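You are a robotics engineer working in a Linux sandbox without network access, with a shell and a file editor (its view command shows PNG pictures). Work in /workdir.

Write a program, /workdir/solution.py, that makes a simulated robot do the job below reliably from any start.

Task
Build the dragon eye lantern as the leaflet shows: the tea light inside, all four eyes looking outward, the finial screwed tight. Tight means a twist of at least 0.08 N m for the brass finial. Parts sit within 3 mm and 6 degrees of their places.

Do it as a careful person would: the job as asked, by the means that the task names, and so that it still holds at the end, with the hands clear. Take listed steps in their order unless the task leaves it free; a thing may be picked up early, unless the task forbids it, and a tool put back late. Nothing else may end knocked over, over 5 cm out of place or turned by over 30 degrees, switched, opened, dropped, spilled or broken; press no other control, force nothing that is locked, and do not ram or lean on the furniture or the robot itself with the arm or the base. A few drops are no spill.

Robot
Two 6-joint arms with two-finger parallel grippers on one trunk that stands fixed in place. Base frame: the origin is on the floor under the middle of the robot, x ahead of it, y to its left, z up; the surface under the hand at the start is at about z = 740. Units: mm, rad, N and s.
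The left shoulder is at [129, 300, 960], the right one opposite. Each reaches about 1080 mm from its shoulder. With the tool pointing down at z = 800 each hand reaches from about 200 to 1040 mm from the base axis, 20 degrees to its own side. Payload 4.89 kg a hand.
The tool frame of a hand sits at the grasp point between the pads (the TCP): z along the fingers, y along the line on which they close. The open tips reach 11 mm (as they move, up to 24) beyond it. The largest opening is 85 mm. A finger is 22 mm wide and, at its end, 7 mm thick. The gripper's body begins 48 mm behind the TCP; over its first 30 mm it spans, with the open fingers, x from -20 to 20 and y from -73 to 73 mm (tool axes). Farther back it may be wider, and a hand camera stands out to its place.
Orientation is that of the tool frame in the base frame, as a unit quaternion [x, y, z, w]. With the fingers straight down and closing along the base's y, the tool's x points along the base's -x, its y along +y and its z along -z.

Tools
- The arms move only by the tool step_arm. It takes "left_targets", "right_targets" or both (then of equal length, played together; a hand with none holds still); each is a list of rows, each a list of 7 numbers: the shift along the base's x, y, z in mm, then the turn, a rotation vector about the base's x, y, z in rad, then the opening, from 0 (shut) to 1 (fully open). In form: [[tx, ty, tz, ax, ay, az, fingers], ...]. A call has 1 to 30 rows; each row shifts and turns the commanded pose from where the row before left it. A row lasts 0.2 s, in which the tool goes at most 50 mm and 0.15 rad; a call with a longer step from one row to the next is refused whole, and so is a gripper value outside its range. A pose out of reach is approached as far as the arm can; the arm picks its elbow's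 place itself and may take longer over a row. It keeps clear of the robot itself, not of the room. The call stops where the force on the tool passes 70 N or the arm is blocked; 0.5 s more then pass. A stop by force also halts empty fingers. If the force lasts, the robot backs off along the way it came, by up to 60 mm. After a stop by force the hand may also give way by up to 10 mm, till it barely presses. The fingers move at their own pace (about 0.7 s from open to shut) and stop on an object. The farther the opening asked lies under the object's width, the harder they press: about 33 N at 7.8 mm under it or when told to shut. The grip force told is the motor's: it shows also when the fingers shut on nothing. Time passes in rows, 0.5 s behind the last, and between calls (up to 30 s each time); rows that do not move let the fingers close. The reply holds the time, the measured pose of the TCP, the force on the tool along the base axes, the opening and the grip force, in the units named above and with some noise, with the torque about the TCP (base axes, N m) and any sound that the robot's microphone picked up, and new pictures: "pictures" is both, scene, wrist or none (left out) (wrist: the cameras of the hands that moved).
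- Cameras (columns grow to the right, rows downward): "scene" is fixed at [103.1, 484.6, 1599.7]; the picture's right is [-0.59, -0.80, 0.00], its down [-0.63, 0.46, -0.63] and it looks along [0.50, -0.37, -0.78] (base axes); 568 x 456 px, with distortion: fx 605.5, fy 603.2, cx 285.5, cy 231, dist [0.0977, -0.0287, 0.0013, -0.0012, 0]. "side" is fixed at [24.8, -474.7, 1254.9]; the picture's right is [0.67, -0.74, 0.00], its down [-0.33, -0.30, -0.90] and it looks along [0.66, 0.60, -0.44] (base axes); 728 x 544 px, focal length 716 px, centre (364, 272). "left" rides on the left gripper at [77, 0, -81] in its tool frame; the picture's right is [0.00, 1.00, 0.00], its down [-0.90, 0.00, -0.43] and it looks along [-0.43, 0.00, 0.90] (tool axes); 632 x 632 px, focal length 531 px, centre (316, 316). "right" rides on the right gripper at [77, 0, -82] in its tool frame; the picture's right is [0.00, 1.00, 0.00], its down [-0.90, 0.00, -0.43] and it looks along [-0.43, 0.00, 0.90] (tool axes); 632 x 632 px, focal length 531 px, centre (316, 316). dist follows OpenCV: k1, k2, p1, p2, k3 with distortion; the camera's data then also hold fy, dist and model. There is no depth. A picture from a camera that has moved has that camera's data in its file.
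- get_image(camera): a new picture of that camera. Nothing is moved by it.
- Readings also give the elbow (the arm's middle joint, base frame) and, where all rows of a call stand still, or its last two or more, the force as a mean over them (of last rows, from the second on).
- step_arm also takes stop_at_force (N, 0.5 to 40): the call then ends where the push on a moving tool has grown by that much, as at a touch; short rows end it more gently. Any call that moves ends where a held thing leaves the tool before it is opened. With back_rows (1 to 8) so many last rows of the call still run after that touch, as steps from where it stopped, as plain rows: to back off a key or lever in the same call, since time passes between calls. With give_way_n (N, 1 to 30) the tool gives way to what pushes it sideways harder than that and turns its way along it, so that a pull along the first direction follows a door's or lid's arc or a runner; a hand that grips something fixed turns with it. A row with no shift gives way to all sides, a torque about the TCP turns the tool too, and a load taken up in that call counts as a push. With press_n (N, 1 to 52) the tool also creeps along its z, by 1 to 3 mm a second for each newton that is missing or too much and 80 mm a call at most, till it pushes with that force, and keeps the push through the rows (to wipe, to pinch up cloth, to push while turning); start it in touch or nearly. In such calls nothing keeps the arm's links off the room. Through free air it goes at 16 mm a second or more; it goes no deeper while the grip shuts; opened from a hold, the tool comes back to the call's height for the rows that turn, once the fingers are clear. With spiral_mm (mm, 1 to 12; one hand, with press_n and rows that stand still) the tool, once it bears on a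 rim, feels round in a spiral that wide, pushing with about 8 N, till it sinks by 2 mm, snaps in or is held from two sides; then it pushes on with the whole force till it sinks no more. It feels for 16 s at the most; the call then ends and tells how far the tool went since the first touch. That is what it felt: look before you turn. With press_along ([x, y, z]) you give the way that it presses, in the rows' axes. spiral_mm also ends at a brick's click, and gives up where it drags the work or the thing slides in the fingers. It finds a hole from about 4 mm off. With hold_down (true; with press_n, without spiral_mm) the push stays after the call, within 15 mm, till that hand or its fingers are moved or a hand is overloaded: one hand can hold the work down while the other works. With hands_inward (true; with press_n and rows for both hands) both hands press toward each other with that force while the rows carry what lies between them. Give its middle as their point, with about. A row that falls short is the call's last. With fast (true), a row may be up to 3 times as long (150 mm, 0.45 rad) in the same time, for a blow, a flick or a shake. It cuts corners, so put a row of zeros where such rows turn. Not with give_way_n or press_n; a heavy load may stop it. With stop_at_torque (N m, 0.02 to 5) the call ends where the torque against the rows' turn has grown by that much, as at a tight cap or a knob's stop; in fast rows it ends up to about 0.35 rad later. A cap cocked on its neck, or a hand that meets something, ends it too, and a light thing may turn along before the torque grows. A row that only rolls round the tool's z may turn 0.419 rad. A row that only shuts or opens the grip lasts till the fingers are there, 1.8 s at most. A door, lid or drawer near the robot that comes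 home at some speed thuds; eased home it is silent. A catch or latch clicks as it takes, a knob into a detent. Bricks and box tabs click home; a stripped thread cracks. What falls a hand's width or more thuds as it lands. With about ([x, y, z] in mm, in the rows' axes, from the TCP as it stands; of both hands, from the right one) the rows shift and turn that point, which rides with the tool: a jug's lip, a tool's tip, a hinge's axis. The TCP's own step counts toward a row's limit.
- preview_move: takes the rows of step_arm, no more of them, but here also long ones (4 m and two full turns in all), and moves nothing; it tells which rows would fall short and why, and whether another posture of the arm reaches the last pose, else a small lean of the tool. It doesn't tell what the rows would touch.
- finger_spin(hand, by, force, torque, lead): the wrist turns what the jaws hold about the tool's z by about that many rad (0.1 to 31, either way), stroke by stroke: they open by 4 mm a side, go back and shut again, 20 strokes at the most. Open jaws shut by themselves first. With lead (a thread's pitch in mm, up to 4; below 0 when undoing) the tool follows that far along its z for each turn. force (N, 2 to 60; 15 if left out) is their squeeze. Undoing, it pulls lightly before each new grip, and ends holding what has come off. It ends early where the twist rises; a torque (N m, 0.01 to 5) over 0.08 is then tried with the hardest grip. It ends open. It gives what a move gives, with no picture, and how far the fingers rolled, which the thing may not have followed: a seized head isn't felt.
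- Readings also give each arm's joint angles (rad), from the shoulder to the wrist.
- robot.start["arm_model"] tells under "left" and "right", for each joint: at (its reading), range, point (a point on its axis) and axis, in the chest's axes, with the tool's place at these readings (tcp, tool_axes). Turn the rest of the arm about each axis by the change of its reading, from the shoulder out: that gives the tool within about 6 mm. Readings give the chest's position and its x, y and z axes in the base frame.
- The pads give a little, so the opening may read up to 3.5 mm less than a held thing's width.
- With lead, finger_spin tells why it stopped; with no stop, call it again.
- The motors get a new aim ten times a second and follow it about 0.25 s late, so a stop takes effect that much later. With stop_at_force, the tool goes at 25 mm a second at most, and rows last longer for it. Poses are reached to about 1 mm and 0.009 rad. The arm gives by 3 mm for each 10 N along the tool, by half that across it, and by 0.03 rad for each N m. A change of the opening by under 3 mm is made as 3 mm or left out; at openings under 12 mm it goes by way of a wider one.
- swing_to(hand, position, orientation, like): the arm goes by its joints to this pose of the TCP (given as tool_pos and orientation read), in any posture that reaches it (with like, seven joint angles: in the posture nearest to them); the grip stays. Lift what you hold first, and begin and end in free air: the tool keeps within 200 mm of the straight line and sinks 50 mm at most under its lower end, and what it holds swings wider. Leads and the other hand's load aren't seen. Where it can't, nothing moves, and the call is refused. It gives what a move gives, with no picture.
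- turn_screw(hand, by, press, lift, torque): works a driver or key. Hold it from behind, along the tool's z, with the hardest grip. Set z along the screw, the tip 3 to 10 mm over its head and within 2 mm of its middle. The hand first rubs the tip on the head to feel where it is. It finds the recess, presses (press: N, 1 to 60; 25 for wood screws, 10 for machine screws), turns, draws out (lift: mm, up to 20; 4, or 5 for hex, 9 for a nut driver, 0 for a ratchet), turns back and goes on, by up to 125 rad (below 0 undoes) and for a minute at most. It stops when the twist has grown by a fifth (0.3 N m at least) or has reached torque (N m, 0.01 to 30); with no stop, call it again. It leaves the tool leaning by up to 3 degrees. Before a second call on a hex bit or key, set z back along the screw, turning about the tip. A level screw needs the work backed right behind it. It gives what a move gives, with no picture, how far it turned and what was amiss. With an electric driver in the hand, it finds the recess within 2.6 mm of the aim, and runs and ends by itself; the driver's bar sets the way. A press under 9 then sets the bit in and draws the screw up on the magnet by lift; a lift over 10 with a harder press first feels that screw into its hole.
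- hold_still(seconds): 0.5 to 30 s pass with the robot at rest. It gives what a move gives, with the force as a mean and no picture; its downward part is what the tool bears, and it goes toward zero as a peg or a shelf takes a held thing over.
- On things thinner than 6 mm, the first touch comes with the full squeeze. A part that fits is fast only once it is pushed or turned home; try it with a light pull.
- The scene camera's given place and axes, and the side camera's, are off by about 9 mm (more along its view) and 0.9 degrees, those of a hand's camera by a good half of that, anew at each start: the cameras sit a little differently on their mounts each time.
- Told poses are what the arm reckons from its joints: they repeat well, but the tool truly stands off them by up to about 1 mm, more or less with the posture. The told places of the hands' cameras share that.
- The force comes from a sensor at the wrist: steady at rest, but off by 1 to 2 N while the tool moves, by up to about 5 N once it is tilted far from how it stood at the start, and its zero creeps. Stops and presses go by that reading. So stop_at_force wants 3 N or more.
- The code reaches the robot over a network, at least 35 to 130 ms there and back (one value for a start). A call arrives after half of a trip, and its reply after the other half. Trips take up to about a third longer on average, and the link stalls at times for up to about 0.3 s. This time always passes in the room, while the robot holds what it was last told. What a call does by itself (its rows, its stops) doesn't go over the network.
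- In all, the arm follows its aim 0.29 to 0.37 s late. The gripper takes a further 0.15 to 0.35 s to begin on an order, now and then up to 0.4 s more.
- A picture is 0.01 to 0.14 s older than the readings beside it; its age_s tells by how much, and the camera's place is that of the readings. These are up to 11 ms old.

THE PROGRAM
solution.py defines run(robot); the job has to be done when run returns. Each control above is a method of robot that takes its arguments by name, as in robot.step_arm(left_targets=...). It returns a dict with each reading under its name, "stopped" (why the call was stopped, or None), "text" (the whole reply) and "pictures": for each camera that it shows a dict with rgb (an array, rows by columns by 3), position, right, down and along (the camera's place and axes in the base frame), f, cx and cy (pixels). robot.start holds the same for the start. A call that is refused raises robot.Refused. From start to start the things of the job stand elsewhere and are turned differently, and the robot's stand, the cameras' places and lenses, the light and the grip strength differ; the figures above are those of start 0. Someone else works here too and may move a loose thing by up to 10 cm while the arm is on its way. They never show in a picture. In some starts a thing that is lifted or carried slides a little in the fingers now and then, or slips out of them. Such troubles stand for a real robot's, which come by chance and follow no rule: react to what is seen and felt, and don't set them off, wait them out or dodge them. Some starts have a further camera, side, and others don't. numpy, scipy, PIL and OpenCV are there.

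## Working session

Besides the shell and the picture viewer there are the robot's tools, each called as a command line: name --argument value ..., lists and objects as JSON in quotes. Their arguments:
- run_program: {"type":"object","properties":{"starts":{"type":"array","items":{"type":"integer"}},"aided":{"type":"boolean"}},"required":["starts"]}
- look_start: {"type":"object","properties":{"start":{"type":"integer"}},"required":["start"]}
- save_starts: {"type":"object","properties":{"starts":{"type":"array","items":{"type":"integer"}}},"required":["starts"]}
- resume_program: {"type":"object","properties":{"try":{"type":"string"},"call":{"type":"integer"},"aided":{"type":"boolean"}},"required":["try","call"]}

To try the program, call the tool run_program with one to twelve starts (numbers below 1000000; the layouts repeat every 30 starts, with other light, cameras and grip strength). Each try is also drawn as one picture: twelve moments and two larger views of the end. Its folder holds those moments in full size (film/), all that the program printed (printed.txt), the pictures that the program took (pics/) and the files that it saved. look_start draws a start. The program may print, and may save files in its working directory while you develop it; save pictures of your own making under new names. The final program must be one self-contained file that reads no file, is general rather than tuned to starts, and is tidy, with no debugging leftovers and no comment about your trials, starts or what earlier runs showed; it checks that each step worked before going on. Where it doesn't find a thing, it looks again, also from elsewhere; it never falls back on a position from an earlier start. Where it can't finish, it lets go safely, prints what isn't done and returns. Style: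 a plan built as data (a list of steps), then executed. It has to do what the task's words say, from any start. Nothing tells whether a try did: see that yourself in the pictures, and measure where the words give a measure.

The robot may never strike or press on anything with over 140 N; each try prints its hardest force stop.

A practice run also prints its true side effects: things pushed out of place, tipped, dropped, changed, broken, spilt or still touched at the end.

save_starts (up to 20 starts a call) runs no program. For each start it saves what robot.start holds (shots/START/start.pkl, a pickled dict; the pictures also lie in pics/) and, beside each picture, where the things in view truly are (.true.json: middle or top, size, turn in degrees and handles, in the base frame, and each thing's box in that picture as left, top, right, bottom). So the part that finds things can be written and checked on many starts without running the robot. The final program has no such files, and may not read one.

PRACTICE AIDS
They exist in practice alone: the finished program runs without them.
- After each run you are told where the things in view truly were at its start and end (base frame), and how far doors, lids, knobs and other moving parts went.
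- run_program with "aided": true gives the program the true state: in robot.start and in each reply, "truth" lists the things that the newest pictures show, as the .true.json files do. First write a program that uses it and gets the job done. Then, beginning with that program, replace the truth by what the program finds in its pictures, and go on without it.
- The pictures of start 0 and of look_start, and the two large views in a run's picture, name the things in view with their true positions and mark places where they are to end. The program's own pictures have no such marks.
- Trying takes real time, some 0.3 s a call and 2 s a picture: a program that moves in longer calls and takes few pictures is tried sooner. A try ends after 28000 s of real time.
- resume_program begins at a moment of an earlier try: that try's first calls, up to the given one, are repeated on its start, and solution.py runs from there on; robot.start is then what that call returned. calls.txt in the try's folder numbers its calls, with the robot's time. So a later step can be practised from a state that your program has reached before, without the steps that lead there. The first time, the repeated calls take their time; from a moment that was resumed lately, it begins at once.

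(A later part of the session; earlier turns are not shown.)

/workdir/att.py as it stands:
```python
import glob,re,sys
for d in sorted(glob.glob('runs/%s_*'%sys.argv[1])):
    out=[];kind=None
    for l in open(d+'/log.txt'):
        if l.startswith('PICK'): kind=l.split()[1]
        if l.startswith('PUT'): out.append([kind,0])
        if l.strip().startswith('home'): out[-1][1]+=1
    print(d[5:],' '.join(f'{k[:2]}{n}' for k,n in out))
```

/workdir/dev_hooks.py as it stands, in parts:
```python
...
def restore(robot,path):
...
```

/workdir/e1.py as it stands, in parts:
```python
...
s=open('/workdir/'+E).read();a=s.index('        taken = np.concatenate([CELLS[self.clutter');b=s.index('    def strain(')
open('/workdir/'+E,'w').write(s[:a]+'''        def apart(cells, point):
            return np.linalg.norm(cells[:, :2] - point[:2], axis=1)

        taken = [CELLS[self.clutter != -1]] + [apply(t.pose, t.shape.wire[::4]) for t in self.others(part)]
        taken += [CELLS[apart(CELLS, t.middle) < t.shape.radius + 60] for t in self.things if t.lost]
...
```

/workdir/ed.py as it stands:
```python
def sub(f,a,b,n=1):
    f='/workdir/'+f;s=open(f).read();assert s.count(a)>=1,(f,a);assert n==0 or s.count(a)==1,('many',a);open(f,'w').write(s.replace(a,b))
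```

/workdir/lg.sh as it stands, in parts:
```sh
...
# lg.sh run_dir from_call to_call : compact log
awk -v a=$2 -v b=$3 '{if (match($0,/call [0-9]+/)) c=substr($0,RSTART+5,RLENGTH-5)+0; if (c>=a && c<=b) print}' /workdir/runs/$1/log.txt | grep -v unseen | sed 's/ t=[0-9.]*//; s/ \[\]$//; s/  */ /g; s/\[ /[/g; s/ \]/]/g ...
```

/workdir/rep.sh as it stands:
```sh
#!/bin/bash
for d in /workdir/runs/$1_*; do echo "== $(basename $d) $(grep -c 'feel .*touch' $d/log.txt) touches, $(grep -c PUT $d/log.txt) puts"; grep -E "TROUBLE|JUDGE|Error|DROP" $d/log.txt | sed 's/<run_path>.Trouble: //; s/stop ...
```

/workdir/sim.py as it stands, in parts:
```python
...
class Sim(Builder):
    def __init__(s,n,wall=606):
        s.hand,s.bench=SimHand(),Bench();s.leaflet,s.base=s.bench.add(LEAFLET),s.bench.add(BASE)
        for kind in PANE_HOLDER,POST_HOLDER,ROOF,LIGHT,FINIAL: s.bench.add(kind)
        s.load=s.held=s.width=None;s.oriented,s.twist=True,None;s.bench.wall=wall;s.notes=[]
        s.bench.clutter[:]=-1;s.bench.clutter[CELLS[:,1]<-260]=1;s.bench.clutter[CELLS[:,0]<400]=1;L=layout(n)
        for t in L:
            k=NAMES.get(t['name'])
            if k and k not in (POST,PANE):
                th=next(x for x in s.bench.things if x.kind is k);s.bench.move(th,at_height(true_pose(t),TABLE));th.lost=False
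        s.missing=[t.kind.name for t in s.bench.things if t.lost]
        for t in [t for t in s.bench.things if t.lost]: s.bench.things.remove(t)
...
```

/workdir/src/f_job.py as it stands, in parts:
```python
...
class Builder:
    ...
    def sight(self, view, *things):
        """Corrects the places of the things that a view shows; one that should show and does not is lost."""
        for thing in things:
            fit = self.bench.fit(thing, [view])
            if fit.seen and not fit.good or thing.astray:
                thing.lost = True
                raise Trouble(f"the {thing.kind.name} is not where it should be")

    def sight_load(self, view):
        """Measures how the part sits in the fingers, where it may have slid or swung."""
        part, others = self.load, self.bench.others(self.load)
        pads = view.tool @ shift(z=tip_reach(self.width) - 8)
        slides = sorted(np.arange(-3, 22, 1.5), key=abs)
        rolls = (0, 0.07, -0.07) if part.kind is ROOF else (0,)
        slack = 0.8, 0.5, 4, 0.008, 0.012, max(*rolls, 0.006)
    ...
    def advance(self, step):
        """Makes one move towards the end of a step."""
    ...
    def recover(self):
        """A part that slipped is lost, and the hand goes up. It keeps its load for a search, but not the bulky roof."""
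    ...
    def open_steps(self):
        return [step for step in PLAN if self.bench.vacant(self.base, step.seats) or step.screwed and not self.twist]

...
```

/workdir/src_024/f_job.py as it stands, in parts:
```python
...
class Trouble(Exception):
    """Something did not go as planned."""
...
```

run_program --starts '[84,85,86,87,88,89,90,91,92,93,94,95]' --aided true

```text
start 84: the program ran to its end; ended at 833 s after 406 calls; force stops 0; side effects: none; picture: runs/045_start84/film.png
truly, at the start (base frame, mm): lantern base middle [409.0, 126.0, 754.0], turned 72.0 degrees; electric tea light middle [743.0, -130.0, 761.0], turned 144.0 degrees; grooved post middle [344.0, -17.0, 802.0], turned -94.0 degrees; eye pane middle [392.0, 303.0, 793.0], turned -87.0 degrees; grooved post middle [392.0, -21.0, 802.0], turned -94.0 degrees; eye pane middle [442.0, 305.0, 793.0], turned -87.0 degrees; grooved post middle [440.0, -24.0, 802.0], turned -94.0 degrees; eye pane middle [492.0, 307.0, 793.0], turned -87.0 degrees; grooved post middle [488.0, -28.0, 802.0], turned -94.0 degrees; eye pane middle [542.0, 310.0, 793.0], turned -87.0 degrees; lantern roof middle [448.0, -223.0, 772.0], turned -2.0 degrees; brass finial middle [572.0, 208.0, 755.0], turned -174.0 degrees; post holder middle [416.0, -22.0, 753.0], turned -94.0 degrees; pane holder middle [473.0, 306.0, 753.0], turned -87.0 degrees; leaflet middle [837.0, 189.0, 873.0], turned -98.0 degrees
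truly, at the end (base frame, mm): lantern base middle [409.0, 126.0, 754.0], turned 71.0 degrees; grooved post middle [383.0, 180.0, 802.0], turned -108.0 degrees; eye pane middle [395.0, 83.0, 809.0], turned -18.0 degrees; grooved post middle [436.0, 73.0, 802.0], turned -108.0 degrees; grooved post middle [356.0, 100.0, 802.0], turned -109.0 degrees; eye pane middle [366.0, 141.0, 809.0], turned -109.0 degrees; lantern roof middle [410.0, 126.0, 877.0], turned 72.0 degrees; brass finial middle [410.0, 126.0, 914.0], turned 175.0 degrees; post holder middle [416.0, -22.0, 753.0], turned -94.0 degrees; thick washer middle [428.0, -494.0, 759.0], turned -90.0 degrees; centring pin middle [480.0, -485.0, 768.0], turned -90.0 degrees; thick washer middle [428.0, -448.0, 759.0], turned -90.0 degrees; spacer pillar middle [480.0, -425.0, 776.0], turned -90.0 degrees; nylon bush middle [428.0, -402.0, 761.0], turned -90.0 degrees; pane holder middle [473.0, 306.0, 753.0], turned -87.0 degrees; spacer pillar middle [480.0, -365.0, 776.0], turned -90.0 degrees
Trouble: the arm stopped: stopped in row 10 (left hand): the force on the tool changed by as much as was asked; the commanded pose now lies on the row's line, as far along as the tool got.
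The lantern is built; the finial took a twist of 0.22 N m.

start 85: the program ran to its end; ended at 869 s after 414 calls; force stops 0; side effects: none; picture: runs/045_start85/film.png
truly, at the start (base frame, mm): lantern base middle [649.0, 182.0, 754.0], turned -176.0 degrees; electric tea light middle [522.0, -162.0, 761.0], turned 54.0 degrees; grooved post middle [442.0, 31.0, 802.0], turned -80.0 degrees; eye pane middle [533.0, 361.0, 793.0], turned -100.0 degrees; grooved post middle [489.0, 39.0, 802.0], turned -80.0 degrees; eye pane middle [582.0, 352.0, 793.0], turned -100.0 degrees; grooved post middle [536.0, 47.0, 802.0], turned -80.0 degrees; eye pane middle [631.0, 342.0, 793.0], turned -100.0 degrees; grooved post middle [584.0, 55.0, 802.0], turned -80.0 degrees; eye pane middle [680.0, 333.0, 793.0], turned -100.0 degrees; lantern roof middle [679.0, -127.0, 772.0], turned -4.0 degrees; brass finial middle [470.0, 245.0, 755.0], turned 150.0 degrees; post holder middle [513.0, 43.0, 753.0], turned -80.0 degrees; pane holder middle [612.0, 346.0, 753.0], turned -100.0 degrees; spacer pillar middle [580.0, -315.0, 776.0], turned -90.0 degrees; nylon bush middle [528.0, -306.0, 761.0], turned -90.0 degrees
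truly, at the end (base frame, mm): lantern base middle [650.0, 183.0, 754.0], turned 178.0 degrees; eye pane middle [649.0, 137.0, 809.0], turned -2.0 degrees; grooved post middle [691.0, 139.0, 802.0], turned -92.0 degrees; grooved post middle [607.0, 142.0, 802.0], turned -92.0 degrees; lantern roof middle [650.0, 183.0, 877.0], turned -2.0 degrees; brass finial middle [650.0, 183.0, 914.0], turned 135.0 degrees; pane holder middle [611.0, 346.0, 753.0], turned -101.0 degrees; post holder middle [513.0, 43.0, 753.0], turned -80.0 degrees; leaflet middle [921.0, 77.0, 873.0], turned -103.0 degrees; thick washer middle [528.0, -444.0, 759.0], turned -90.0 degrees; thick washer middle [528.0, -398.0, 759.0], turned -90.0 degrees; centring pin middle [580.0, -435.0, 768.0], turned -90.0 degrees; bridge bar middle [475.0, -620.0, 744.0], turned -88.0 degrees; nylon bush middle [528.0, -352.0, 761.0], turned -90.0 degrees; spacer pillar middle [580.0, -375.0, 776.0], turned -90.0 degrees; nylon bush middle [528.0, -306.0, 761.0], turned -90.0 degrees
The lantern is built; the finial took a twist of 0.19 N m.

start 86: the program ran to its end; ended at 838 s after 382 calls; force stops 0; side effects: none; picture: runs/045_start86/film.png
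truly, at the start (base frame, mm): lantern base middle [608.0, 153.0, 754.0], turned 112.0 degrees; electric tea light middle [434.0, -34.0, 761.0], turned -112.0 degrees; grooved post middle [556.0, -96.0, 802.0], turned -53.0 degrees; eye pane middle [536.0, 314.0, 793.0], turned -75.0 degrees; grooved post middle [594.0, -67.0, 802.0], turned -53.0 degrees; eye pane middle [584.0, 326.0, 793.0], turned -75.0 degrees; grooved post middle [633.0, -38.0, 802.0], turned -53.0 degrees; eye pane middle [632.0, 339.0, 793.0], turned -75.0 degrees; grooved post middle [671.0, -9.0, 802.0], turned -53.0 degrees; eye pane middle [681.0, 351.0, 793.0], turned -75.0 degrees; lantern roof middle [446.0, -236.0, 772.0], turned 77.0 degrees; brass finial middle [523.0, 453.0, 755.0], turned -40.0 degrees; pane holder middle [614.0, 334.0, 753.0], turned -75.0 degrees; post holder middle [614.0, -52.0, 753.0], turned -53.0 degrees; spacer pillar middle [530.0, -365.0, 776.0], turned -90.0 degrees; nylon bush middle [478.0, -356.0, 761.0], turned -90.0 degrees
truly, at the end (base frame, mm): lantern base middle [608.0, 153.0, 754.0], turned 112.0 degrees; eye pane middle [625.0, 111.0, 809.0], turned 22.0 degrees; grooved post middle [553.0, 177.0, 802.0], turned -68.0 degrees; grooved post middle [662.0, 130.0, 802.0], turned -69.0 degrees; eye pane middle [565.0, 136.0, 809.0], turned -68.0 degrees; grooved post middle [584.0, 99.0, 802.0], turned 21.0 degrees; lantern roof middle [608.0, 153.0, 877.0], turned 112.0 degrees; brass finial middle [608.0, 153.0, 914.0], turned -65.0 degrees; leaflet middle [876.0, 210.0, 873.0], turned -92.0 degrees; pane holder middle [613.0, 334.0, 753.0], turned -75.0 degrees; thick washer middle [478.0, -494.0, 759.0], turned -90.0 degrees;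 post holder middle [614.0, -52.0, 753.0], turned -53.0 degrees; thick washer middle [478.0, -448.0, 759.0], turned -90.0 degrees; nylon bush middle [478.0, -402.0, 761.0], turned -90.0 degrees; centring pin middle [530.0, -485.0, 768.0], turned -90.0 degrees; spacer pillar middle [530.0, -425.0, 776.0], turned -90.0 degrees
Trouble: the roof slipped out of the fingers.
The lantern is built; the finial took a twist of 0.17 N m.

start 87: the program ran to its end; ended at 955 s after 442 calls; force stops 0; side effects: none; picture: runs/045_start87/film.png
truly, at the start (base frame, mm): lantern base middle [453.0, 152.0, 754.0], turned -48.0 degrees; electric tea light middle [429.0, -102.0, 761.0], turned -72.0 degrees; grooved post middle [399.0, 20.0, 802.0], turned -91.0 degrees; eye pane middle [433.0, 350.0, 793.0], turned -92.0 degrees; grooved post middle [447.0, 19.0, 802.0], turned -91.0 degrees; eye pane middle [483.0, 349.0, 793.0], turned -92.0 degrees; grooved post middle [495.0, 19.0, 802.0], turned -91.0 degrees; eye pane middle [533.0, 347.0, 793.0], turned -92.0 degrees; grooved post middle [543.0, 18.0, 802.0], turned -91.0 degrees; eye pane middle [583.0, 346.0, 793.0], turned -92.0 degrees; lantern roof middle [729.0, -134.0, 772.0], turned -84.0 degrees; brass finial middle [595.0, 163.0, 755.0], turned 43.0 degrees; post holder middle [471.0, 19.0, 753.0], turned -91.0 degrees; pane holder middle [514.0, 348.0, 753.0], turned -92.0 degrees; spacer pillar middle [480.0, -365.0, 776.0], turned -90.0 degrees; leaflet middle [828.0, 228.0, 873.0], turned -80.0 degrees
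truly, at the end (base frame, mm): lantern base middle [453.0, 153.0, 754.0], turned -54.0 degrees; grooved post middle [395.0, 162.0, 802.0], turned -144.0 degrees; grooved post middle [445.0, 94.0, 802.0], turned -144.0 degrees; eye pane middle [416.0, 126.0, 809.0], turned -54.0 degrees; grooved post middle [512.0, 144.0, 802.0], turned -144.0 degrees; eye pane middle [481.0, 116.0, 809.0], turned 36.0 degrees; lantern roof middle [453.0, 153.0, 876.0], turned -144.0 degrees; brass finial middle [453.0, 153.0, 914.0], turned -25.0 degrees; post holder middle [471.0, 19.0, 753.0], turned -91.0 degrees; thick washer middle [428.0, -494.0, 759.0], turned -90.0 degrees; centring pin middle [480.0, -485.0, 768.0], turned -90.0 degrees; thick washer middle [428.0, -448.0, 759.0], turned -90.0 degrees; spacer pillar middle [480.0, -425.0, 776.0], turned -90.0 degrees; nylon bush middle [428.0, -402.0, 761.0], turned -90.0 degrees; pane holder middle [513.0, 348.0, 753.0], turned -93.0 degrees; spacer pillar middle [480.0, -365.0, 776.0], turned -90.0 degrees
Trouble: the roof slipped out of the fingers.
The lantern is built; the finial took a twist of 0.18 N m.

start 88: the program ran to its end; ended at 808 s after 384 calls; force stops 0; side effects: none; picture: runs/045_start88/film.png
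truly, at the start (base frame, mm): lantern base middle [377.0, 143.0, 754.0], turned -15.0 degrees; electric tea light middle [634.0, 43.0, 761.0], turned -66.0 degrees; grooved post middle [459.0, -32.0, 802.0], turned -90.0 degrees; eye pane middle [348.0, 318.0, 793.0], turned -101.0 degrees; grooved post middle [507.0, -32.0, 802.0], turned -90.0 degrees; eye pane middle [397.0, 309.0, 793.0], turned -101.0 degrees; grooved post middle [555.0, -32.0, 802.0], turned -90.0 degrees; eye pane middle [446.0, 299.0, 793.0], turned -101.0 degrees; grooved post middle [603.0, -32.0, 802.0], turned -90.0 degrees; eye pane middle [495.0, 290.0, 793.0], turned -101.0 degrees; lantern roof middle [509.0, -200.0, 772.0], turned 174.0 degrees; brass finial middle [610.0, 122.0, 755.0], turned 158.0 degrees; post holder middle [531.0, -32.0, 753.0], turned -90.0 degrees; pane holder middle [427.0, 303.0, 753.0], turned -101.0 degrees; leaflet middle [843.0, 147.0, 873.0], turned -92.0 degrees; spacer pillar middle [480.0, -365.0, 776.0], turned -90.0 degrees
truly, at the end (base frame, mm): lantern base middle [377.0, 143.0, 754.0], turned -15.0 degrees; eye pane middle [366.0, 99.0, 809.0], turned -15.0 degrees; grooved post middle [407.0, 92.0, 802.0], turned -106.0 degrees; grooved post middle [326.0, 114.0, 802.0], turned -105.0 degrees; lantern roof middle [378.0, 143.0, 876.0], turned 164.0 degrees; brass finial middle [378.0, 143.0, 914.0], turned 141.0 degrees; pane holder middle [427.0, 303.0, 753.0], turned -100.0 degrees; thick washer middle [428.0, -494.0, 759.0], turned -90.0 degrees; centring pin middle [480.0, -485.0, 768.0], turned -90.0 degrees; thick washer middle [428.0, -448.0, 759.0], turned -90.0 degrees; spacer pillar middle [480.0, -425.0, 776.0], turned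 -90.0 degrees; nylon bush middle [428.0, -402.0, 761.0], turned -90.0 degrees; spacer pillar middle [480.0, -365.0, 776.0], turned -90.0 degrees; nylon bush middle [428.0, -356.0, 761.0], turned -90.0 degrees; post holder middle [531.0, -32.0, 753.0], turned -90.0 degrees; puppet eyeball middle [557.0, -470.0, 767.0], turned -90.0 degrees
The lantern is built; the finial took a twist of 0.20 N m.

start 89: the program ran to its end; ended at 832 s after 384 calls; force stops 0; side effects: none; picture: runs/045_start89/film.png
truly, at the start (base frame, mm): lantern base middle [590.0, 260.0, 754.0], turned 79.0 degrees; electric tea light middle [567.0, 148.0, 761.0], turned -159.0 degrees; grooved post middle [498.0, 78.0, 802.0], turned -95.0 degrees; eye pane middle [509.0, 443.0, 793.0], turned -98.0 degrees; grooved post middle [545.0, 74.0, 802.0], turned -95.0 degrees; eye pane middle [558.0, 435.0, 793.0], turned -98.0 degrees; grooved post middle [593.0, 70.0, 802.0], turned -95.0 degrees; eye pane middle [608.0, 428.0, 793.0], turned -98.0 degrees; grooved post middle [641.0, 66.0, 802.0], turned -95.0 degrees; eye pane middle [657.0, 421.0, 793.0], turned -98.0 degrees; lantern roof middle [693.0, -54.0, 772.0], turned -97.0 degrees; brass finial middle [437.0, 367.0, 755.0], turned -144.0 degrees; pane holder middle [588.0, 431.0, 753.0], turned -98.0 degrees; post holder middle [569.0, 72.0, 753.0], turned -95.0 degrees
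truly, at the end (base frame, mm): lantern base middle [590.0, 260.0, 754.0], turned 76.0 degrees; grooved post middle [621.0, 209.0, 802.0], turned -103.0 degrees; grooved post middle [539.0, 229.0, 802.0], turned -104.0 degrees; eye pane middle [579.0, 216.0, 809.0], turned -14.0 degrees; grooved post middle [641.0, 291.0, 802.0], turned -104.0 degrees; eye pane middle [546.0, 271.0, 810.0], turned -104.0 degrees; grooved post middle [559.0, 311.0, 802.0], turned -104.0 degrees; eye pane middle [634.0, 249.0, 809.0], turned 76.0 degrees; lantern roof middle [591.0, 260.0, 877.0], turned -104.0 degrees; brass finial middle [591.0, 259.0, 914.0], turned -149.0 degrees; pane holder middle [588.0, 431.0, 753.0], turned -98.0 degrees; post holder middle [569.0, 72.0, 753.0], turned -95.0 degrees; leaflet middle [879.0, 302.0, 873.0], turned -105.0 degrees; bridge bar middle [475.0, -570.0, 744.0], turned -88.0 degrees; thick washer middle [528.0, -394.0, 759.0], turned -90.0 degrees; thick washer middle [528.0, -348.0, 759.0], turned -90.0 degrees
The lantern is built; the finial took a twist of 0.27 N m.

start 90: the program ran to its end; ended at 812 s after 384 calls; force stops 0; side effects: none; picture: runs/045_start90/film.png
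truly, at the start (base frame, mm): lantern base middle [653.0, 230.0, 754.0], turned -180.0 degrees; electric tea light middle [467.0, -157.0, 761.0], turned -5.0 degrees; grooved post middle [457.0, 61.0, 802.0], turned -85.0 degrees; eye pane middle [529.0, 386.0, 793.0], turned -87.0 degrees; grooved post middle [505.0, 65.0, 802.0], turned -85.0 degrees; eye pane middle [579.0, 388.0, 793.0], turned -87.0 degrees; grooved post middle [553.0, 69.0, 802.0], turned -85.0 degrees; eye pane middle [629.0, 390.0, 793.0], turned -87.0 degrees; grooved post middle [600.0, 74.0, 802.0], turned -85.0 degrees; eye pane middle [679.0, 392.0, 793.0], turned -87.0 degrees; lantern roof middle [607.0, -147.0, 772.0], turned 51.0 degrees; brass finial middle [511.0, 210.0, 755.0], turned 28.0 degrees; post holder middle [529.0, 67.0, 753.0], turned -85.0 degrees; pane holder middle [610.0, 389.0, 753.0], turned -87.0 degrees; spacer pillar middle [580.0, -315.0, 776.0], turned -90.0 degrees; nylon bush middle [528.0, -306.0, 761.0], turned -90.0 degrees
truly, at the end (base frame, mm): lantern base middle [653.0, 230.0, 754.0], turned -180.0 degrees; grooved post middle [611.0, 271.0, 802.0], turned -90.0 degrees; eye pane middle [653.0, 184.0, 809.0], turned 0.0 degrees; grooved post middle [695.0, 188.0, 802.0], turned -90.0 degrees; grooved post middle [612.0, 188.0, 802.0], turned -90.0 degrees; eye pane middle [608.0, 230.0, 809.0], turned -90.0 degrees; lantern roof middle [652.0, 229.0, 877.0], turned 90.0 degrees; brass finial middle [652.0, 229.0, 914.0], turned 29.0 degrees; leaflet middle [858.0, 178.0, 873.0], turned -86.0 degrees; pane holder middle [609.0, 389.0, 753.0], turned -87.0 degrees; post holder middle [529.0, 67.0, 753.0], turned -85.0 degrees; thick washer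 middle [528.0, -444.0, 759.0], turned -90.0 degrees; thick washer middle [528.0, -398.0, 759.0], turned -90.0 degrees; centring pin middle [580.0, -435.0, 768.0], turned -90.0 degrees; bridge bar middle [475.0, -620.0, 744.0], turned -88.0 degrees; nylon bush middle [528.0, -352.0, 761.0], turned -90.0 degrees
The lantern is built; the finial took a twist of 0.21 N m.

start 91: the program ran to its end; ended at 857 s after 424 calls; force stops 0; side effects: none; picture: runs/045_start91/film.png
truly, at the start (base frame, mm): lantern base middle [580.0, 144.0, 754.0], turned -27.0 degrees; electric tea light middle [509.0, -61.0, 761.0], turned 27.0 degrees; grooved post middle [586.0, -13.0, 802.0], turned -85.0 degrees; eye pane middle [514.0, 324.0, 793.0], turned -87.0 degrees; grooved post middle [633.0, -9.0, 802.0], turned -85.0 degrees; eye pane middle [563.0, 326.0, 793.0], turned -87.0 degrees; grooved post middle [681.0, -5.0, 802.0], turned -85.0 degrees; eye pane middle [613.0, 329.0, 793.0], turned -87.0 degrees; grooved post middle [729.0, 0.0, 802.0], turned -85.0 degrees; eye pane middle [663.0, 331.0, 793.0], turned -87.0 degrees; lantern roof middle [603.0, -173.0, 772.0], turned -95.0 degrees; brass finial middle [719.0, 139.0, 755.0], turned -41.0 degrees; post holder middle [657.0, -7.0, 753.0], turned -85.0 degrees; pane holder middle [594.0, 328.0, 753.0], turned -87.0 degrees; nylon bush middle [578.0, -356.0, 761.0], turned -90.0 degrees; spacer pillar middle [630.0, -365.0, 776.0], turned -90.0 degrees
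truly, at the end (base frame, mm): lantern base middle [580.0, 144.0, 754.0], turned -27.0 degrees; grooved post middle [598.0, 87.0, 802.0], turned -117.0 degrees; eye pane middle [559.0, 103.0, 809.0], turned -28.0 degrees; grooved post middle [523.0, 126.0, 802.0], turned -118.0 degrees; lantern roof middle [580.0, 144.0, 877.0], turned -117.0 degrees; brass finial middle [580.0, 144.0, 914.0], turned 9.0 degrees; post holder middle [657.0, -7.0, 753.0], turned -85.0 degrees; pane holder middle [594.0, 328.0, 753.0], turned -87.0 degrees; thick washer middle [578.0, -494.0, 759.0], turned -90.0 degrees; thick washer middle [578.0, -448.0, 759.0], turned -90.0 degrees; nylon bush middle [578.0, -402.0, 761.0], turned -90.0 degrees; nylon bush middle [578.0, -356.0, 761.0], turned -90.0 degrees; centring pin middle [630.0, -485.0, 768.0], turned -90.0 degrees; spacer pillar middle [630.0, -425.0, 776.0], turned -90.0 degrees; bridge bar middle [525.0, -670.0, 744.0], turned -88.0 degrees; spacer pillar middle [630.0, -365.0, 776.0], turned -90.0 degrees
The lantern is built; the finial took a twist of 0.17 N m.

start 92: the program ran to its end; ended at 797 s after 379 calls; force stops 0; side effects: none; picture: runs/045_start92/film.png
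truly, at the start (base frame, mm): lantern base middle [643.0, 141.0, 754.0], turned 105.0 degrees; electric tea light middle [463.0, 102.0, 761.0], turned -141.0 degrees; grooved post middle [471.0, 5.0, 802.0], turned -88.0 degrees; eye pane middle [465.0, 335.0, 793.0], turned -97.0 degrees; grooved post middle [519.0, 6.0, 802.0], turned -88.0 degrees; eye pane middle [514.0, 329.0, 793.0], turned -97.0 degrees; grooved post middle [567.0, 8.0, 802.0], turned -88.0 degrees; eye pane middle [564.0, 323.0, 793.0], turned -97.0 degrees; grooved post middle [615.0, 10.0, 802.0], turned -88.0 degrees; eye pane middle [613.0, 316.0, 793.0], turned -97.0 degrees; lantern roof middle [550.0, -172.0, 772.0], turned -84.0 degrees; brass finial middle [749.0, 293.0, 755.0], turned 67.0 degrees; pane holder middle [545.0, 325.0, 753.0], turned -97.0 degrees; post holder middle [543.0, 7.0, 753.0], turned -88.0 degrees; spacer pillar middle [580.0, -365.0, 776.0], turned -90.0 degrees; nylon bush middle [528.0, -356.0, 761.0], turned -90.0 degrees
truly, at the end (base frame, mm): lantern base middle [643.0, 141.0, 754.0], turned 105.0 degrees; grooved post middle [592.0, 171.0, 802.0], turned -75.0 degrees; eye pane middle [655.0, 97.0, 810.0], turned 15.0 degrees; grooved post middle [694.0, 111.0, 802.0], turned -75.0 degrees; grooved post middle [613.0, 90.0, 802.0], turned -75.0 degrees; eye pane middle [599.0, 129.0, 809.0], turned -76.0 degrees; lantern roof middle [643.0, 141.0, 877.0], turned 14.0 degrees; brass finial middle [643.0, 141.0, 914.0], turned 57.0 degrees; post holder middle [543.0, 7.0, 753.0], turned -88.0 degrees; pane holder middle [545.0, 325.0, 753.0], turned -97.0 degrees; leaflet middle [936.0, 34.0, 873.0], turned -81.0 degrees; thick washer middle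 [528.0, -494.0, 759.0], turned -90.0 degrees; thick washer middle [528.0, -448.0, 759.0], turned -90.0 degrees; nylon bush middle [528.0, -402.0, 761.0], turned -90.0 degrees; centring pin middle [580.0, -485.0, 768.0], turned -90.0 degrees; spacer pillar middle [580.0, -425.0, 776.0], turned -90.0 degrees
The lantern is built; the finial took a twist of 0.22 N m.

start 93: the program ran to its end; ended at 881 s after 449 calls; force stops 0; side effects: none; picture: runs/045_start93/film.png
truly, at the start (base frame, mm): lantern base middle [595.0, 206.0, 754.0], turned 68.0 degrees; electric tea light middle [774.0, 55.0, 761.0], turned 93.0 degrees; grooved post middle [548.0, 9.0, 802.0], turned -86.0 degrees; eye pane middle [541.0, 363.0, 793.0], turned -93.0 degrees; grooved post middle [596.0, 13.0, 802.0], turned -86.0 degrees; eye pane middle [591.0, 360.0, 793.0], turned -93.0 degrees; grooved post middle [644.0, 16.0, 802.0], turned -86.0 degrees; eye pane middle [641.0, 357.0, 793.0], turned -93.0 degrees; grooved post middle [692.0, 19.0, 802.0], turned -86.0 degrees; eye pane middle [691.0, 354.0, 793.0], turned -93.0 degrees; lantern roof middle [608.0, -148.0, 772.0], turned -155.0 degrees; brass finial middle [684.0, 475.0, 755.0], turned 95.0 degrees; post holder middle [620.0, 14.0, 753.0], turned -86.0 degrees; pane holder middle [621.0, 358.0, 753.0], turned -93.0 degrees; spacer pillar middle [580.0, -315.0, 776.0], turned -90.0 degrees; nylon bush middle [528.0, -306.0, 761.0], turned -90.0 degrees
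truly, at the end (base frame, mm): lantern base middle [595.0, 206.0, 754.0], turned 68.0 degrees; grooved post middle [618.0, 151.0, 802.0], turned -112.0 degrees; eye pane middle [577.0, 163.0, 809.0], turned -22.0 degrees; lantern roof middle [594.0, 206.0, 877.0], turned -112.0 degrees; brass finial middle [594.0, 206.0, 914.0], turned 68.0 degrees; pane holder middle [621.0, 358.0, 753.0], turned -93.0 degrees; post holder middle [620.0, 14.0, 753.0], turned -86.0 degrees; thick washer middle [528.0, -444.0, 759.0], turned -90.0 degrees; thick washer middle [528.0, -398.0, 759.0], turned -90.0 degrees; centring pin middle [580.0, -435.0, 768.0], turned -90.0 degrees; bridge bar middle [475.0, -620.0, 744.0], turned -88.0 degrees; nylon bush middle [528.0, -352.0, 761.0], turned -90.0 degrees; spacer pillar middle [580.0, -375.0, 776.0], turned -90.0 degrees; leaflet middle [932.0, 107.0, 873.0], turned -95.0 degrees; nylon bush middle [528.0, -306.0, 761.0], turned -90.0 degrees; spacer pillar middle [580.0, -315.0, 776.0], turned -90.0 degrees
The lantern is built; the finial took a twist of 0.18 N m.

start 94: the program ran to its end; ended at 876 s after 378 calls; force stops 0; side effects: none; picture: runs/045_start94/film.png
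truly, at the start (base frame, mm): lantern base middle [545.0, 150.0, 754.0], turned 172.0 degrees; electric tea light middle [525.0, -131.0, 761.0], turned 26.0 degrees; grooved post middle [465.0, 3.0, 802.0], turned -82.0 degrees; eye pane middle [442.0, 315.0, 793.0], turned -87.0 degrees; grooved post middle [513.0, 10.0, 802.0], turned -82.0 degrees; eye pane middle [492.0, 318.0, 793.0], turned -87.0 degrees; grooved post middle [560.0, 17.0, 802.0], turned -82.0 degrees; eye pane middle [542.0, 321.0, 793.0], turned -87.0 degrees; grooved post middle [608.0, 24.0, 802.0], turned -82.0 degrees; eye pane middle [591.0, 324.0, 793.0], turned -87.0 degrees; lantern roof middle [660.0, -142.0, 772.0], turned -36.0 degrees; brass finial middle [480.0, 469.0, 755.0], turned -161.0 degrees; post holder middle [536.0, 13.0, 753.0], turned -82.0 degrees; pane holder middle [522.0, 320.0, 753.0], turned -87.0 degrees; leaflet middle [853.0, 181.0, 873.0], turned -92.0 degrees; spacer pillar middle [530.0, -315.0, 776.0], turned -90.0 degrees
truly, at the end (base frame, mm): lantern base middle [545.0, 150.0, 754.0], turned 172.0 degrees; grooved post middle [509.0, 197.0, 802.0], turned -98.0 degrees; eye pane middle [539.0, 105.0, 809.0], turned -8.0 degrees; grooved post middle [498.0, 114.0, 802.0], turned -98.0 degrees; grooved post middle [581.0, 103.0, 802.0], turned -97.0 degrees; eye pane middle [500.0, 157.0, 809.0], turned -98.0 degrees; lantern roof middle [546.0, 150.0, 877.0], turned -8.0 degrees; brass finial middle [546.0, 150.0, 914.0], turned 147.0 degrees; post holder middle [536.0, 13.0, 753.0], turned -82.0 degrees; pane holder middle [522.0, 320.0, 753.0], turned -87.0 degrees; thick washer middle [478.0, -444.0, 759.0], turned -90.0 degrees; thick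 washer middle [478.0, -398.0, 759.0], turned -90.0 degrees; centring pin middle [530.0, -435.0, 768.0], turned -90.0 degrees; leaflet middle [853.0, 181.0, 873.0], turned -92.0 degrees; nylon bush middle [478.0, -352.0, 761.0], turned -90.0 degrees; spacer pillar middle [530.0, -375.0, 776.0], turned -90.0 degrees
The lantern is built; the finial took a twist of 0.20 N m.

start 95: the program ran to its end; ended at 884 s after 401 calls; force stops 0; side effects: none; picture: runs/045_start95/film.png
truly, at the start (base frame, mm): lantern base middle [532.0, 196.0, 754.0], turned -173.0 degrees; electric tea light middle [681.0, 69.0, 761.0], turned 97.0 degrees; grooved post middle [461.0, 5.0, 802.0], turned -79.0 degrees; eye pane middle [495.0, 437.0, 793.0], turned -114.0 degrees; grooved post middle [508.0, 14.0, 802.0], turned -79.0 degrees; eye pane middle [540.0, 417.0, 793.0], turned -114.0 degrees; grooved post middle [555.0, 23.0, 802.0], turned -79.0 degrees; eye pane middle [586.0, 396.0, 793.0], turned -114.0 degrees; grooved post middle [602.0, 32.0, 802.0], turned -79.0 degrees; eye pane middle [632.0, 376.0, 793.0], turned -114.0 degrees; lantern roof middle [649.0, -165.0, 772.0], turned 68.0 degrees; brass finial middle [429.0, 199.0, 755.0], turned 0.0 degrees; post holder middle [531.0, 19.0, 753.0], turned -79.0 degrees; pane holder middle [568.0, 404.0, 753.0], turned -114.0 degrees; spacer pillar middle [530.0, -315.0, 776.0], turned -90.0 degrees; nylon bush middle [478.0, -306.0, 761.0], turned -90.0 degrees
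truly, at the end (base frame, mm): lantern base middle [532.0, 196.0, 754.0], turned -174.0 degrees; grooved post middle [569.0, 243.0, 802.0], turned -84.0 degrees; eye pane middle [528.0, 241.0, 809.0], turned -174.0 degrees; grooved post middle [486.0, 233.0, 802.0], turned -84.0 degrees; eye pane middle [577.0, 201.0, 809.0], turned 96.0 degrees; grooved post middle [579.0, 159.0, 802.0], turned -83.0 degrees; eye pane middle [538.0, 151.0, 810.0], turned 6.0 degrees; grooved post middle [495.0, 150.0, 802.0], turned -84.0 degrees; eye pane middle [487.0, 191.0, 809.0], turned -84.0 degrees; lantern roof middle [533.0, 196.0, 877.0], turned 96.0 degrees; brass finial middle [533.0, 196.0, 914.0], turned 35.0 degrees; post holder middle [531.0, 19.0, 753.0], turned -79.0 degrees; thick washer middle [478.0, -444.0, 759.0], turned -90.0 degrees; pane holder middle [568.0, 404.0, 753.0], turned -114.0 degrees; thick washer middle [478.0, -398.0, 759.0], turned -90.0 degrees; centring pin middle [530.0, -435.0, 768.0], turned -90.0 degrees
Trouble: the finial slipped out of the fingers.
The lantern is built; the finial took a twist of 0.35 N m.
```

```bash
cd /workdir && ./rep.sh 045 4 | cut -c1-190; python att.py 045
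```

```text
== 045_start84 14 touches, 11 puts
      1 TROUBLE the arm stopped: row 10 : the force on the tool changed by as much as was asked; the commanded pose now lies on the row's line, as far along as the tool got n196 e0.95 t0.95 
      1 JUDGE light 1.5/0/0, post 1.0/0/0, post 0.6/1/0, post 1.0/1/0, post 0.4/0/0, pane 2.3/1/0, pane 1.3/1/0, pane 1.3/1/0, pane 1.3/0/0, roof 1.1/1/0, inial 1.4/0/0 cpu=113
== 045_start85 11 touches, 11 puts
      1 JUDGE light 1.5/0/0, post 0.8/0/0, post 0.7/0/0, post 0.7/0/0, post 0.7/0/0, pane 1.0/0/0, pane 1.9/0/0, pane 1.9/0/0, pane 1.9/0/0, roof 0.5/0/0, inial 1.0/0/0 cpu=165
== 045_start86 11 touches, 11 puts
      1 TROUBLE the roof slipped out of the fingers n512 e0.85 t0.86 c0.99
      1 JUDGE light 0.5/0/0, post 0.4/0/0, post 0.9/0/0, post 0.7/-1/0, post 1.0/-1/0, pane 1.1/0/0, pane 2.0/0/0, pane 2.0/0/0, pane 1.1/0/0, roof 0.5/0/0, inial 1.0/0/0 cpu=155
== 045_start87 11 touches, 11 puts
      1 TROUBLE the roof slipped out of the fingers n505 e0.84 t0.86 c0.98
      1 JUDGE light 1.1/-0/0, post 0.7/0/0, post 1.3/0/0, post 0.4/0/0, post 0.4/0/0, pane 2.4/1/0, pane 1.6/0/0, pane 1.3/0/0, pane 2.3/0/0, roof 0.5/0/0, inial 1.0/0/0 cpu=200
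== 045_start88 11 touches, 11 puts
      1 JUDGE light 0.5/0/0, post 0.6/-0/0, post 0.9/0/0, post 0.5/-1/0, post 0.8/0/0, pane 2.0/-0/0, pane 1.4/0/0, pane 2.3/0/0, pane 1.4/0/0, roof 1.1/-1/0, inial 1.4/-0/0 cpu=157
== 045_start89 11 touches, 11 puts
      1 JUDGE light 0.5/0/0, post 0.4/1/0, post 0.4/0/0, post 0.4/0/0, post 0.4/0/0, pane 1.2/0/0, pane 1.2/0/0, pane 1.2/0/0, pane 1.2/0/0, roof 1.1/0/0, inial 1.7/0/0 cpu=120
== 045_start90 11 touches, 11 puts
      1 JUDGE light 0.5/-0/0, post 0.0/0/0, post 1.0/0/0, post 0.0/0/0, post 1.0/0/0, pane 0.8/0/0, pane 1.8/0/0, pane 2.0/0/0, pane 0.8/0/0, roof 1.5/-0/0, inial 1.7/-0/0 cpu=156
== 045_start91 11 touches, 11 puts
      1 JUDGE light 0.5/-0/0, post 0.6/0/0, post 0.6/-1/0, post 0.6/-1/0, post 0.6/0/0, pane 1.8/-1/0, pane 1.1/0/0, pane 1.8/-1/0, pane 1.8/0/0, roof 0.5/0/0, inial 1.0/-0/0 cpu=162
== 045_start92 11 touches, 11 puts
      1 JUDGE light 0.5/-0/0, post 0.5/0/0, post 0.5/0/0, post 0.5/0/0, post 0.5/0/0, pane 1.4/0/0, pane 1.5/0/0, pane 2.4/0/0, pane 1.4/-1/0, roof 0.5/-1/0, inial 1.0/-0/0 cpu=140
== 045_start93 11 touches, 11 puts
      1 JUDGE light 0.5/0/0, post 0.4/0/0, post 0.4/0/0, post 0.7/0/0, post 0.9/-1/0, pane 1.1/-0/0, pane 2.4/0/0, pane 1.8/0/0, pane 1.8/0/0, roof 1.1/0/0, inial 1.4/-0/0 cpu=147
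== 045_start94 13 touches, 11 puts
      1 JUDGE light 0.5/0/0, post 0.5/0/0, post 0.5/0/0, post 0.5/0/0, post 0.5/1/0, pane 1.5/0/0, pane 1.2/0/0, pane 2.2/0/0, pane 1.5/0/0, roof 1.1/0/0, inial 1.4/-0/0 cpu=180
== 045_start95 12 touches, 11 puts
      1 TROUBLE the finial slipped out of the fingers n121 e0.93 t0.94 c0.94
      1 JUDGE light 1.1/0/0, post 0.9/-0/0, post 0.4/0/0, post 0.9/1/0, post 0.4/0/0, pane 1.2/0/0, pane 1.1/0/0, pane 1.8/0/0, pane 1.1/0/0, roof 1.1/-0/0, inial 1.4/-0/0 cpu=139
045_start84 te1 po1 po2 po2 po1 pa1 pa1 pa1 pa1 ro1 fi1
045_start85 te1 po1 po1 po1 po1 pa1 pa1 pa1 pa1 ro1 fi1
045_start86 te1 po1 po1 po1 po1 pa1 pa1 pa1 pa1 ro1 fi1
045_start87 te1 po1 po1 po1 po1 pa1 pa1 pa1 pa1 ro1 fi1
045_start88 te1 po1 po1 po1 po1 pa1 pa1 pa1 pa1 ro1 fi1
045_start89 te1 po1 po1 po1 po1 pa1 pa1 pa1 pa1 ro1 fi1
045_start90 te1 po1 po1 po1 po1 pa1 pa1 pa1 pa1 ro1 fi1
045_start91 te1 po1 po1 po1 po1 pa1 pa1 pa1 pa1 ro1 fi1
045_start92 te1 po1 po1 po1 po1 pa1 pa1 pa1 pa1 ro1 fi1
045_start93 te1 po1 po1 po1 po1 pa1 pa1 pa1 pa1 ro1 fi1
045_start94 te2 po1 po1 po2 po1 pa1 pa1 pa1 pa1 ro1 fi1
045_start95 te1 po1 po1 po1 po1 pa1 pa1 pa1 pa1 ro1 fi1
```

```bash
cd /workdir && for r in 045_start84 045_start86 045_start87 045_start95 043_start82; do n=$(grep -n "TROUBLE" runs/$r/log.txt | head -1 | cut -d: -f1); echo "#### $r"; sed -n "$((n-7)),$((n+8))p" runs/$r/log.txt | grep -v "unseen\|candidates" | sed 's/ t=[0-9.]*//; s/  */ /g; s/\[ /[/g' | cut -c1-135; done
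```

```text
#### 045_start84
== call 23 cpu=72
PICK tea light [744.2 -131.23 739.98] rot [0. 0. 0.89] grip [0. 0. 29.29] rot [0. 0. 0.]
 look 11 call 25 at [743.05 -131.3 892.58] rot [0.22 0.09 -29.33]
 fit tea light n112 e0.96 t0.95 c0.98 [-0.33 0.04 0.04] [0. 0. 0.01]
 look 12 call 28 at [743.31 -131.05 814.37] rot [0.21 0.1 -29.37]
 fit tea light n196 e0.95 t0.95 c0.96 [-22.76 73.43 0.22] [0. 0. 9.35]
 feel 6N to 769.5 call 30 p=[720.5 -57.2 785.8] F=[0.2 -0.1 -0.4] M=[0.03 0.02 -0.03] w=54.4 gf=0.1 stop=row 10 : touch []
TROUBLE the arm stopped: stopped in row 10 (left hand): the force on the tool changed by as much as was asked; the commanded pose now l
== call 31 cpu=73
PICK tea light [721.12 -57.75 740.25] rot [0. 0. 10.25] grip [0. 0. 29.29] rot [0. 0. 0.]
 look 13 call 33 at [722.15 -58.16 892.79] rot [0.04 -0.2 -94.62]
 fit tea light n112 e0.94 t0.94 c0.91 [-0.32 -0.53 -0.2 ] [0. 0. 0.08]
 look 14 call 36 at [721.24 -58.65 814.79] rot [0.03 -0.18 -94.61]
 fit tea light n161 e0.94 t0.95 c0.89 [-0.35 0.13 0.18] [0. 0. 0.01]
 grip 33.5 call 40 p=[720.9 -58.4 770.2] F=[-0.4 0. -0.1] M=[0.01 -0.07 0. ] w=37.3 gf=12.3 stop=None []
 look 15 call 43 at [720.92 -57.95 899.18] rot [0.06 -0.2 -94.59]
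#### 045_start86
PICK roof [445.62 -234.36 739.87] rot [0. 0. 76.68] grip [0. 0. 61.2] rot [0. 0. 0.]
 look 57 call 244 at [445.04 -233.98 891.89] rot [-0.14 -0.09 -13.26]
 fit roof n465 e0.84 t0.83 c0.99 [0.61 -0.09 -0.19] [0. 0. 0.04]
 look 58 call 247 at [446.13 -233.83 837. ] rot [-0.14 -0.09 -13.29]
 fit roof n512 e0.85 t0.86 c0.99 [-0.13 -0.57 0.21] [0. 0. -0.08]
 grip 15.0 call 251 p=[446.5 -234.6 800.6] F=[-1.1 0. 0.3] M=[0.15 -0.18 0.03] w=24.0 gf=20.0 stop=None []
 MOVE off [0.11 0.73 0.21] [-0.1 -0.08 0.03] call 252 p=[446.3 -234.2 821.2] F=[-0.8 -0.4 -0.5] M=[0.06 -0.11 -0.02] w=14.9 gf=0.1 stop
TROUBLE the roof slipped out of the fingers n512 e0.85 t0.86 c0.99
 grip 32 call 253 p=[446.2 -234.2 821.1] F=[-0.7 -0.1 -0.5] M=[0.03 -0.1 -0.02] w=32.1 gf=0.0 stop=None []
FIND roof
 look 59 call 256 at [372.63 -234.17 994.71] rot [-0.09 -0.26 -0. ]
 look 60 call 258 at [458.92 -203.45 1029.89] rot [-14.98 22.33 67.4 ]
 look 61 call 260 at [418.8 -303.11 994.25] rot [0.11 0.27 68.73]
 seated roof False None
#### 045_start87
PICK roof [727.98 -138.7 739.93] rot [0. 0. 95.43] grip [0. 0. 61.2] rot [0. 0. 0.]
 look 57 call 244 at [728.34 -139.07 893.11] rot [-0.2 0.12 5.3 ]
 fit roof n461 e0.79 t0.79 c0.98 [1.06 4.8 -0.08] [0. 0. -0.05]
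 look 58 call 247 at [728.88 -134.48 838.15] rot [-0.21 0.09 5.3 ]
 fit roof n505 e0.84 t0.86 c0.98 [-0.07 0.11 -0.12] [0. 0. 0.02]
 grip 15.0 call 251 p=[728.6 -134.2 800.7] F=[-0.2 0.2 0.7] M=[0.13 -0.06 0.04] w=24.0 gf=36.0 stop=None []
 MOVE off [0.28 -0.03 0.41] [-0.19 0.08 -0.11] call 252 p=[729.2 -133.9 821.5] F=[-0.3 -0.1 -0.4] M=[0.01 -0.06 0.03] w=14.7 gf=0.2 sto
TROUBLE the roof slipped out of the fingers n505 e0.84 t0.86 c0.98
 grip 32 call 253 p=[729.1 -134. 821.6] F=[-0.1 0. -0.3] M=[-0.01 -0.03 0.02] w=32.1 gf=0.1 stop=None []
FIND roof
 look 59 call 256 at [655.84 -133.9 994.15] rot [-0.04 0.17 0.09]
 look 60 call 258 at [740.87 -102.68 1030.26] rot [-14.86 21.99 67.61]
 look 61 call 260 at [702.95 -65.06 994.68] rot [0.15 -0.29 -68.89]
 seated roof False None
#### 045_start95
PICK finial [390. 320. 740.] rot [0. 0. 45.] grip [0. 0. 26.07] rot [0. 0. 0.]
 look 66 call 290 at [390.03 319.98 892.32] rot [0.01 -0.04 -0.27]
 fit finial n79 e0.96 t0.96 c0.91 [0.47 0.11 -0.02] [0. 0. -0.02]
 look 67 call 293 at [390.63 319.85 802.82] rot [0.03 -0.05 -0.25]
 fit finial n121 e0.93 t0.94 c0.94 [-0.14 -0.29 -0.07] [0. 0. 0.01]
 grip 18.0 call 297 p=[390.5 319.9 766.1] F=[0. 0.1 0.9] M=[0. 0.01 -0.04] w=26.5 gf=43.4 stop=None []
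 MOVE off [0.33 0.27 -0.68] [-0. -0.09 -0.17] call 298 p=[390.7 320.1 785.3] F=[0.4 -0.4 -0.2] M=[0.08 0.08 -0.04] w=15.5 gf=0.2 stop=r
TROUBLE the finial slipped out of the fingers n121 e0.93 t0.94 c0.94
 grip 35 call 299 p=[390.6 320.1 785.6] F=[0.5 -0.3 0.3] M=[0.06 0.09 -0.03] w=35.6 gf=0.1 stop=None []
FIND finial
 look 68 call 302 at [316.47 320.15 994.46] rot [0.02 -0.07 -0.23]
 look 69 call 304 at [403.01 349.74 1030.86] rot [-15.23 22. 67.56]
 look 70 call 306 at [402.76 289.02 1030.46] rot [15.46 22.07 -67.65]
 seated finial False None
 fit finial n121 e0.99 t0.99 c0.92 [0.01 0. -0.01] [0. -0. 0.]
#### 043_start82
== call 278 cpu=132
PICK roof [618.86 -197.78 739.82] rot [0. 0. 112.22] grip [0. 0. 61.2] rot [0. 0. 0.]
 look 66 call 280 at [620.43 -197.34 892.38] rot [0.03 -0.12 -67.86]
 fit roof n450 e0.88 t0.89 c1.00 [19.07 15.41 -0.24] [0. 0. -16.07]
 look 67 call 283 at [639.11 -181.97 837.18] rot [0.02 -0.14 -83.72]
 fit roof n480 e0.80 t0.80 c1.00 [-0.12 0.05 0.03] [0. 0. -0.01]
 grip 15.0 call 287 p=[638.6 -181.8 800. ] F=[0.2 0.7 0.2] M=[-0.12 0.04 0.01] w=14.8 gf=0.0 stop=None []
TROUBLE the roof slipped out of the fingers n480 e0.80 t0.80 c1.00
 grip 32 call 288 p=[638.6 -181.8 800. ] F=[0.2 1.1 0.5] M=[-0.18 0.03 0.01] w=31.6 gf=0.1 stop=None []
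FIND roof
 look 68 call 291 at [566.45 -181.51 994.86] rot [-0.31 0.16 -0.1 ]
 look 69 call 293 at [650.7 -150.62 1030. ] rot [-15.26 22.01 67.5 ]
 look 70 call 295 at [613.46 -112.97 993.69] rot [0.2 -0.26 -68.7 ]
 seated roof False None
 fit roof n744 e0.83 t0.82 c0.98 [0.03 -0.01 -0.12] [0. 0. -0.01]
```

```bash
cd /workdir && python - <<'E'
from ed import sub
sub('src/f_job.py','''        """Corrects the places of the things that a view shows; one that should show and does not is lost."""
        for thing in things:
            fit = self.bench.fit(thing, [view])
            if fit.seen and not fit.good or thing.astray:
                thing.lost = True
                raise Trouble(f"the {thing.kind.name} is not where it should be")
''','''        """Corrects the places of the things that a view shows; one that should show and does not is lost.

        Where a thing was moved, the way that was planned for the hand may no longer be free.
        """
        for thing in things:
            believed = thing.middle
            fit = self.bench.fit(thing, [view])
            if fit.seen and not fit.good or thing.astray:
                thing.lost = True
                raise Trouble(f"the {thing.kind.name} is not where it should be")
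            if not thing.host and np.linalg.norm(thing.middle - believed) > 6:
                raise Trouble(f"the {thing.kind.name} was moved")
''')
sub('sim.py',"s.load=s.held=s.width=None;","s.load=s.held=s.width=s.source=None;")
E
grep -A2 "seated roof" runs/043_start82/log.txt | tail -1 | cut -c1-120; grep -m1 "spot roof" <(tac runs/043_start82/log.txt) | cut -c1-130; grep "MOVE off" runs/045_start86/log.txt | grep -o "stop=.*" | cut -c1-160
grep -hE "fit (base|post holder|pane holder|roof|tea light|finial) " runs/045_*/log.txt runs/03[58]_*/log.txt | grep -v "BAD\|unseen" | awk -F'[][]' '{split($2,a," "); d=sqrt(a[1]^2+a[2]^2); if (d>3) print d, $1}' | sort -rn | head -8; grep -c . runs/045_start84/calls.txt; sed -n 26,30p runs/045_start84/calls.txt | cut -c1-100
cat > x_res.py <<'E'
def run(robot):
    b=restore(robot,'/workdir/runs/045_start84/s_0023.pkl');b.hand.aim=b.hand.pose
    for _ in range(3):
        try: b.advance(b.open_steps()[0])
        except Trouble as t: print(t);b.recover()
E
./build.sh
```

```text
    fit roof n744 e0.83 t0.82 c0.98 [ 0.03 -0.01 -0.12] [ 0.    0.   -0.01]
    spot roof True n744 e0.83 t0.82 c0.98 [ 659.47 -235.11  740.16] rot [-0.   -0.   98.21]
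stop=row 6 : the held thing left the tool []
76.8764     fit tea light n196 e0.95 t0.95 c0.96 
64.5846     fit tea light n139 e0.83 t0.85 c0.94 
60.0122     fit tea light n167 e0.96 t0.96 c0.96 
5.46503     fit base n119 e0.51 t0.53 c1.00 
4.91565     fit roof n461 e0.79 t0.79 c0.98 
4.66323     fit base n90 e0.82 t0.81 c1.00 
3.41154     fit finial n79 e0.96 t0.96 c1.00 
3.20677     fit finial n78 e0.96 t0.96 c0.97 
406
26 91.3 s step_arm
27 96.0 s step_arm
28 96.1 s get_image
29 99.1 s step_arm
30 101.7 s step_arm
```

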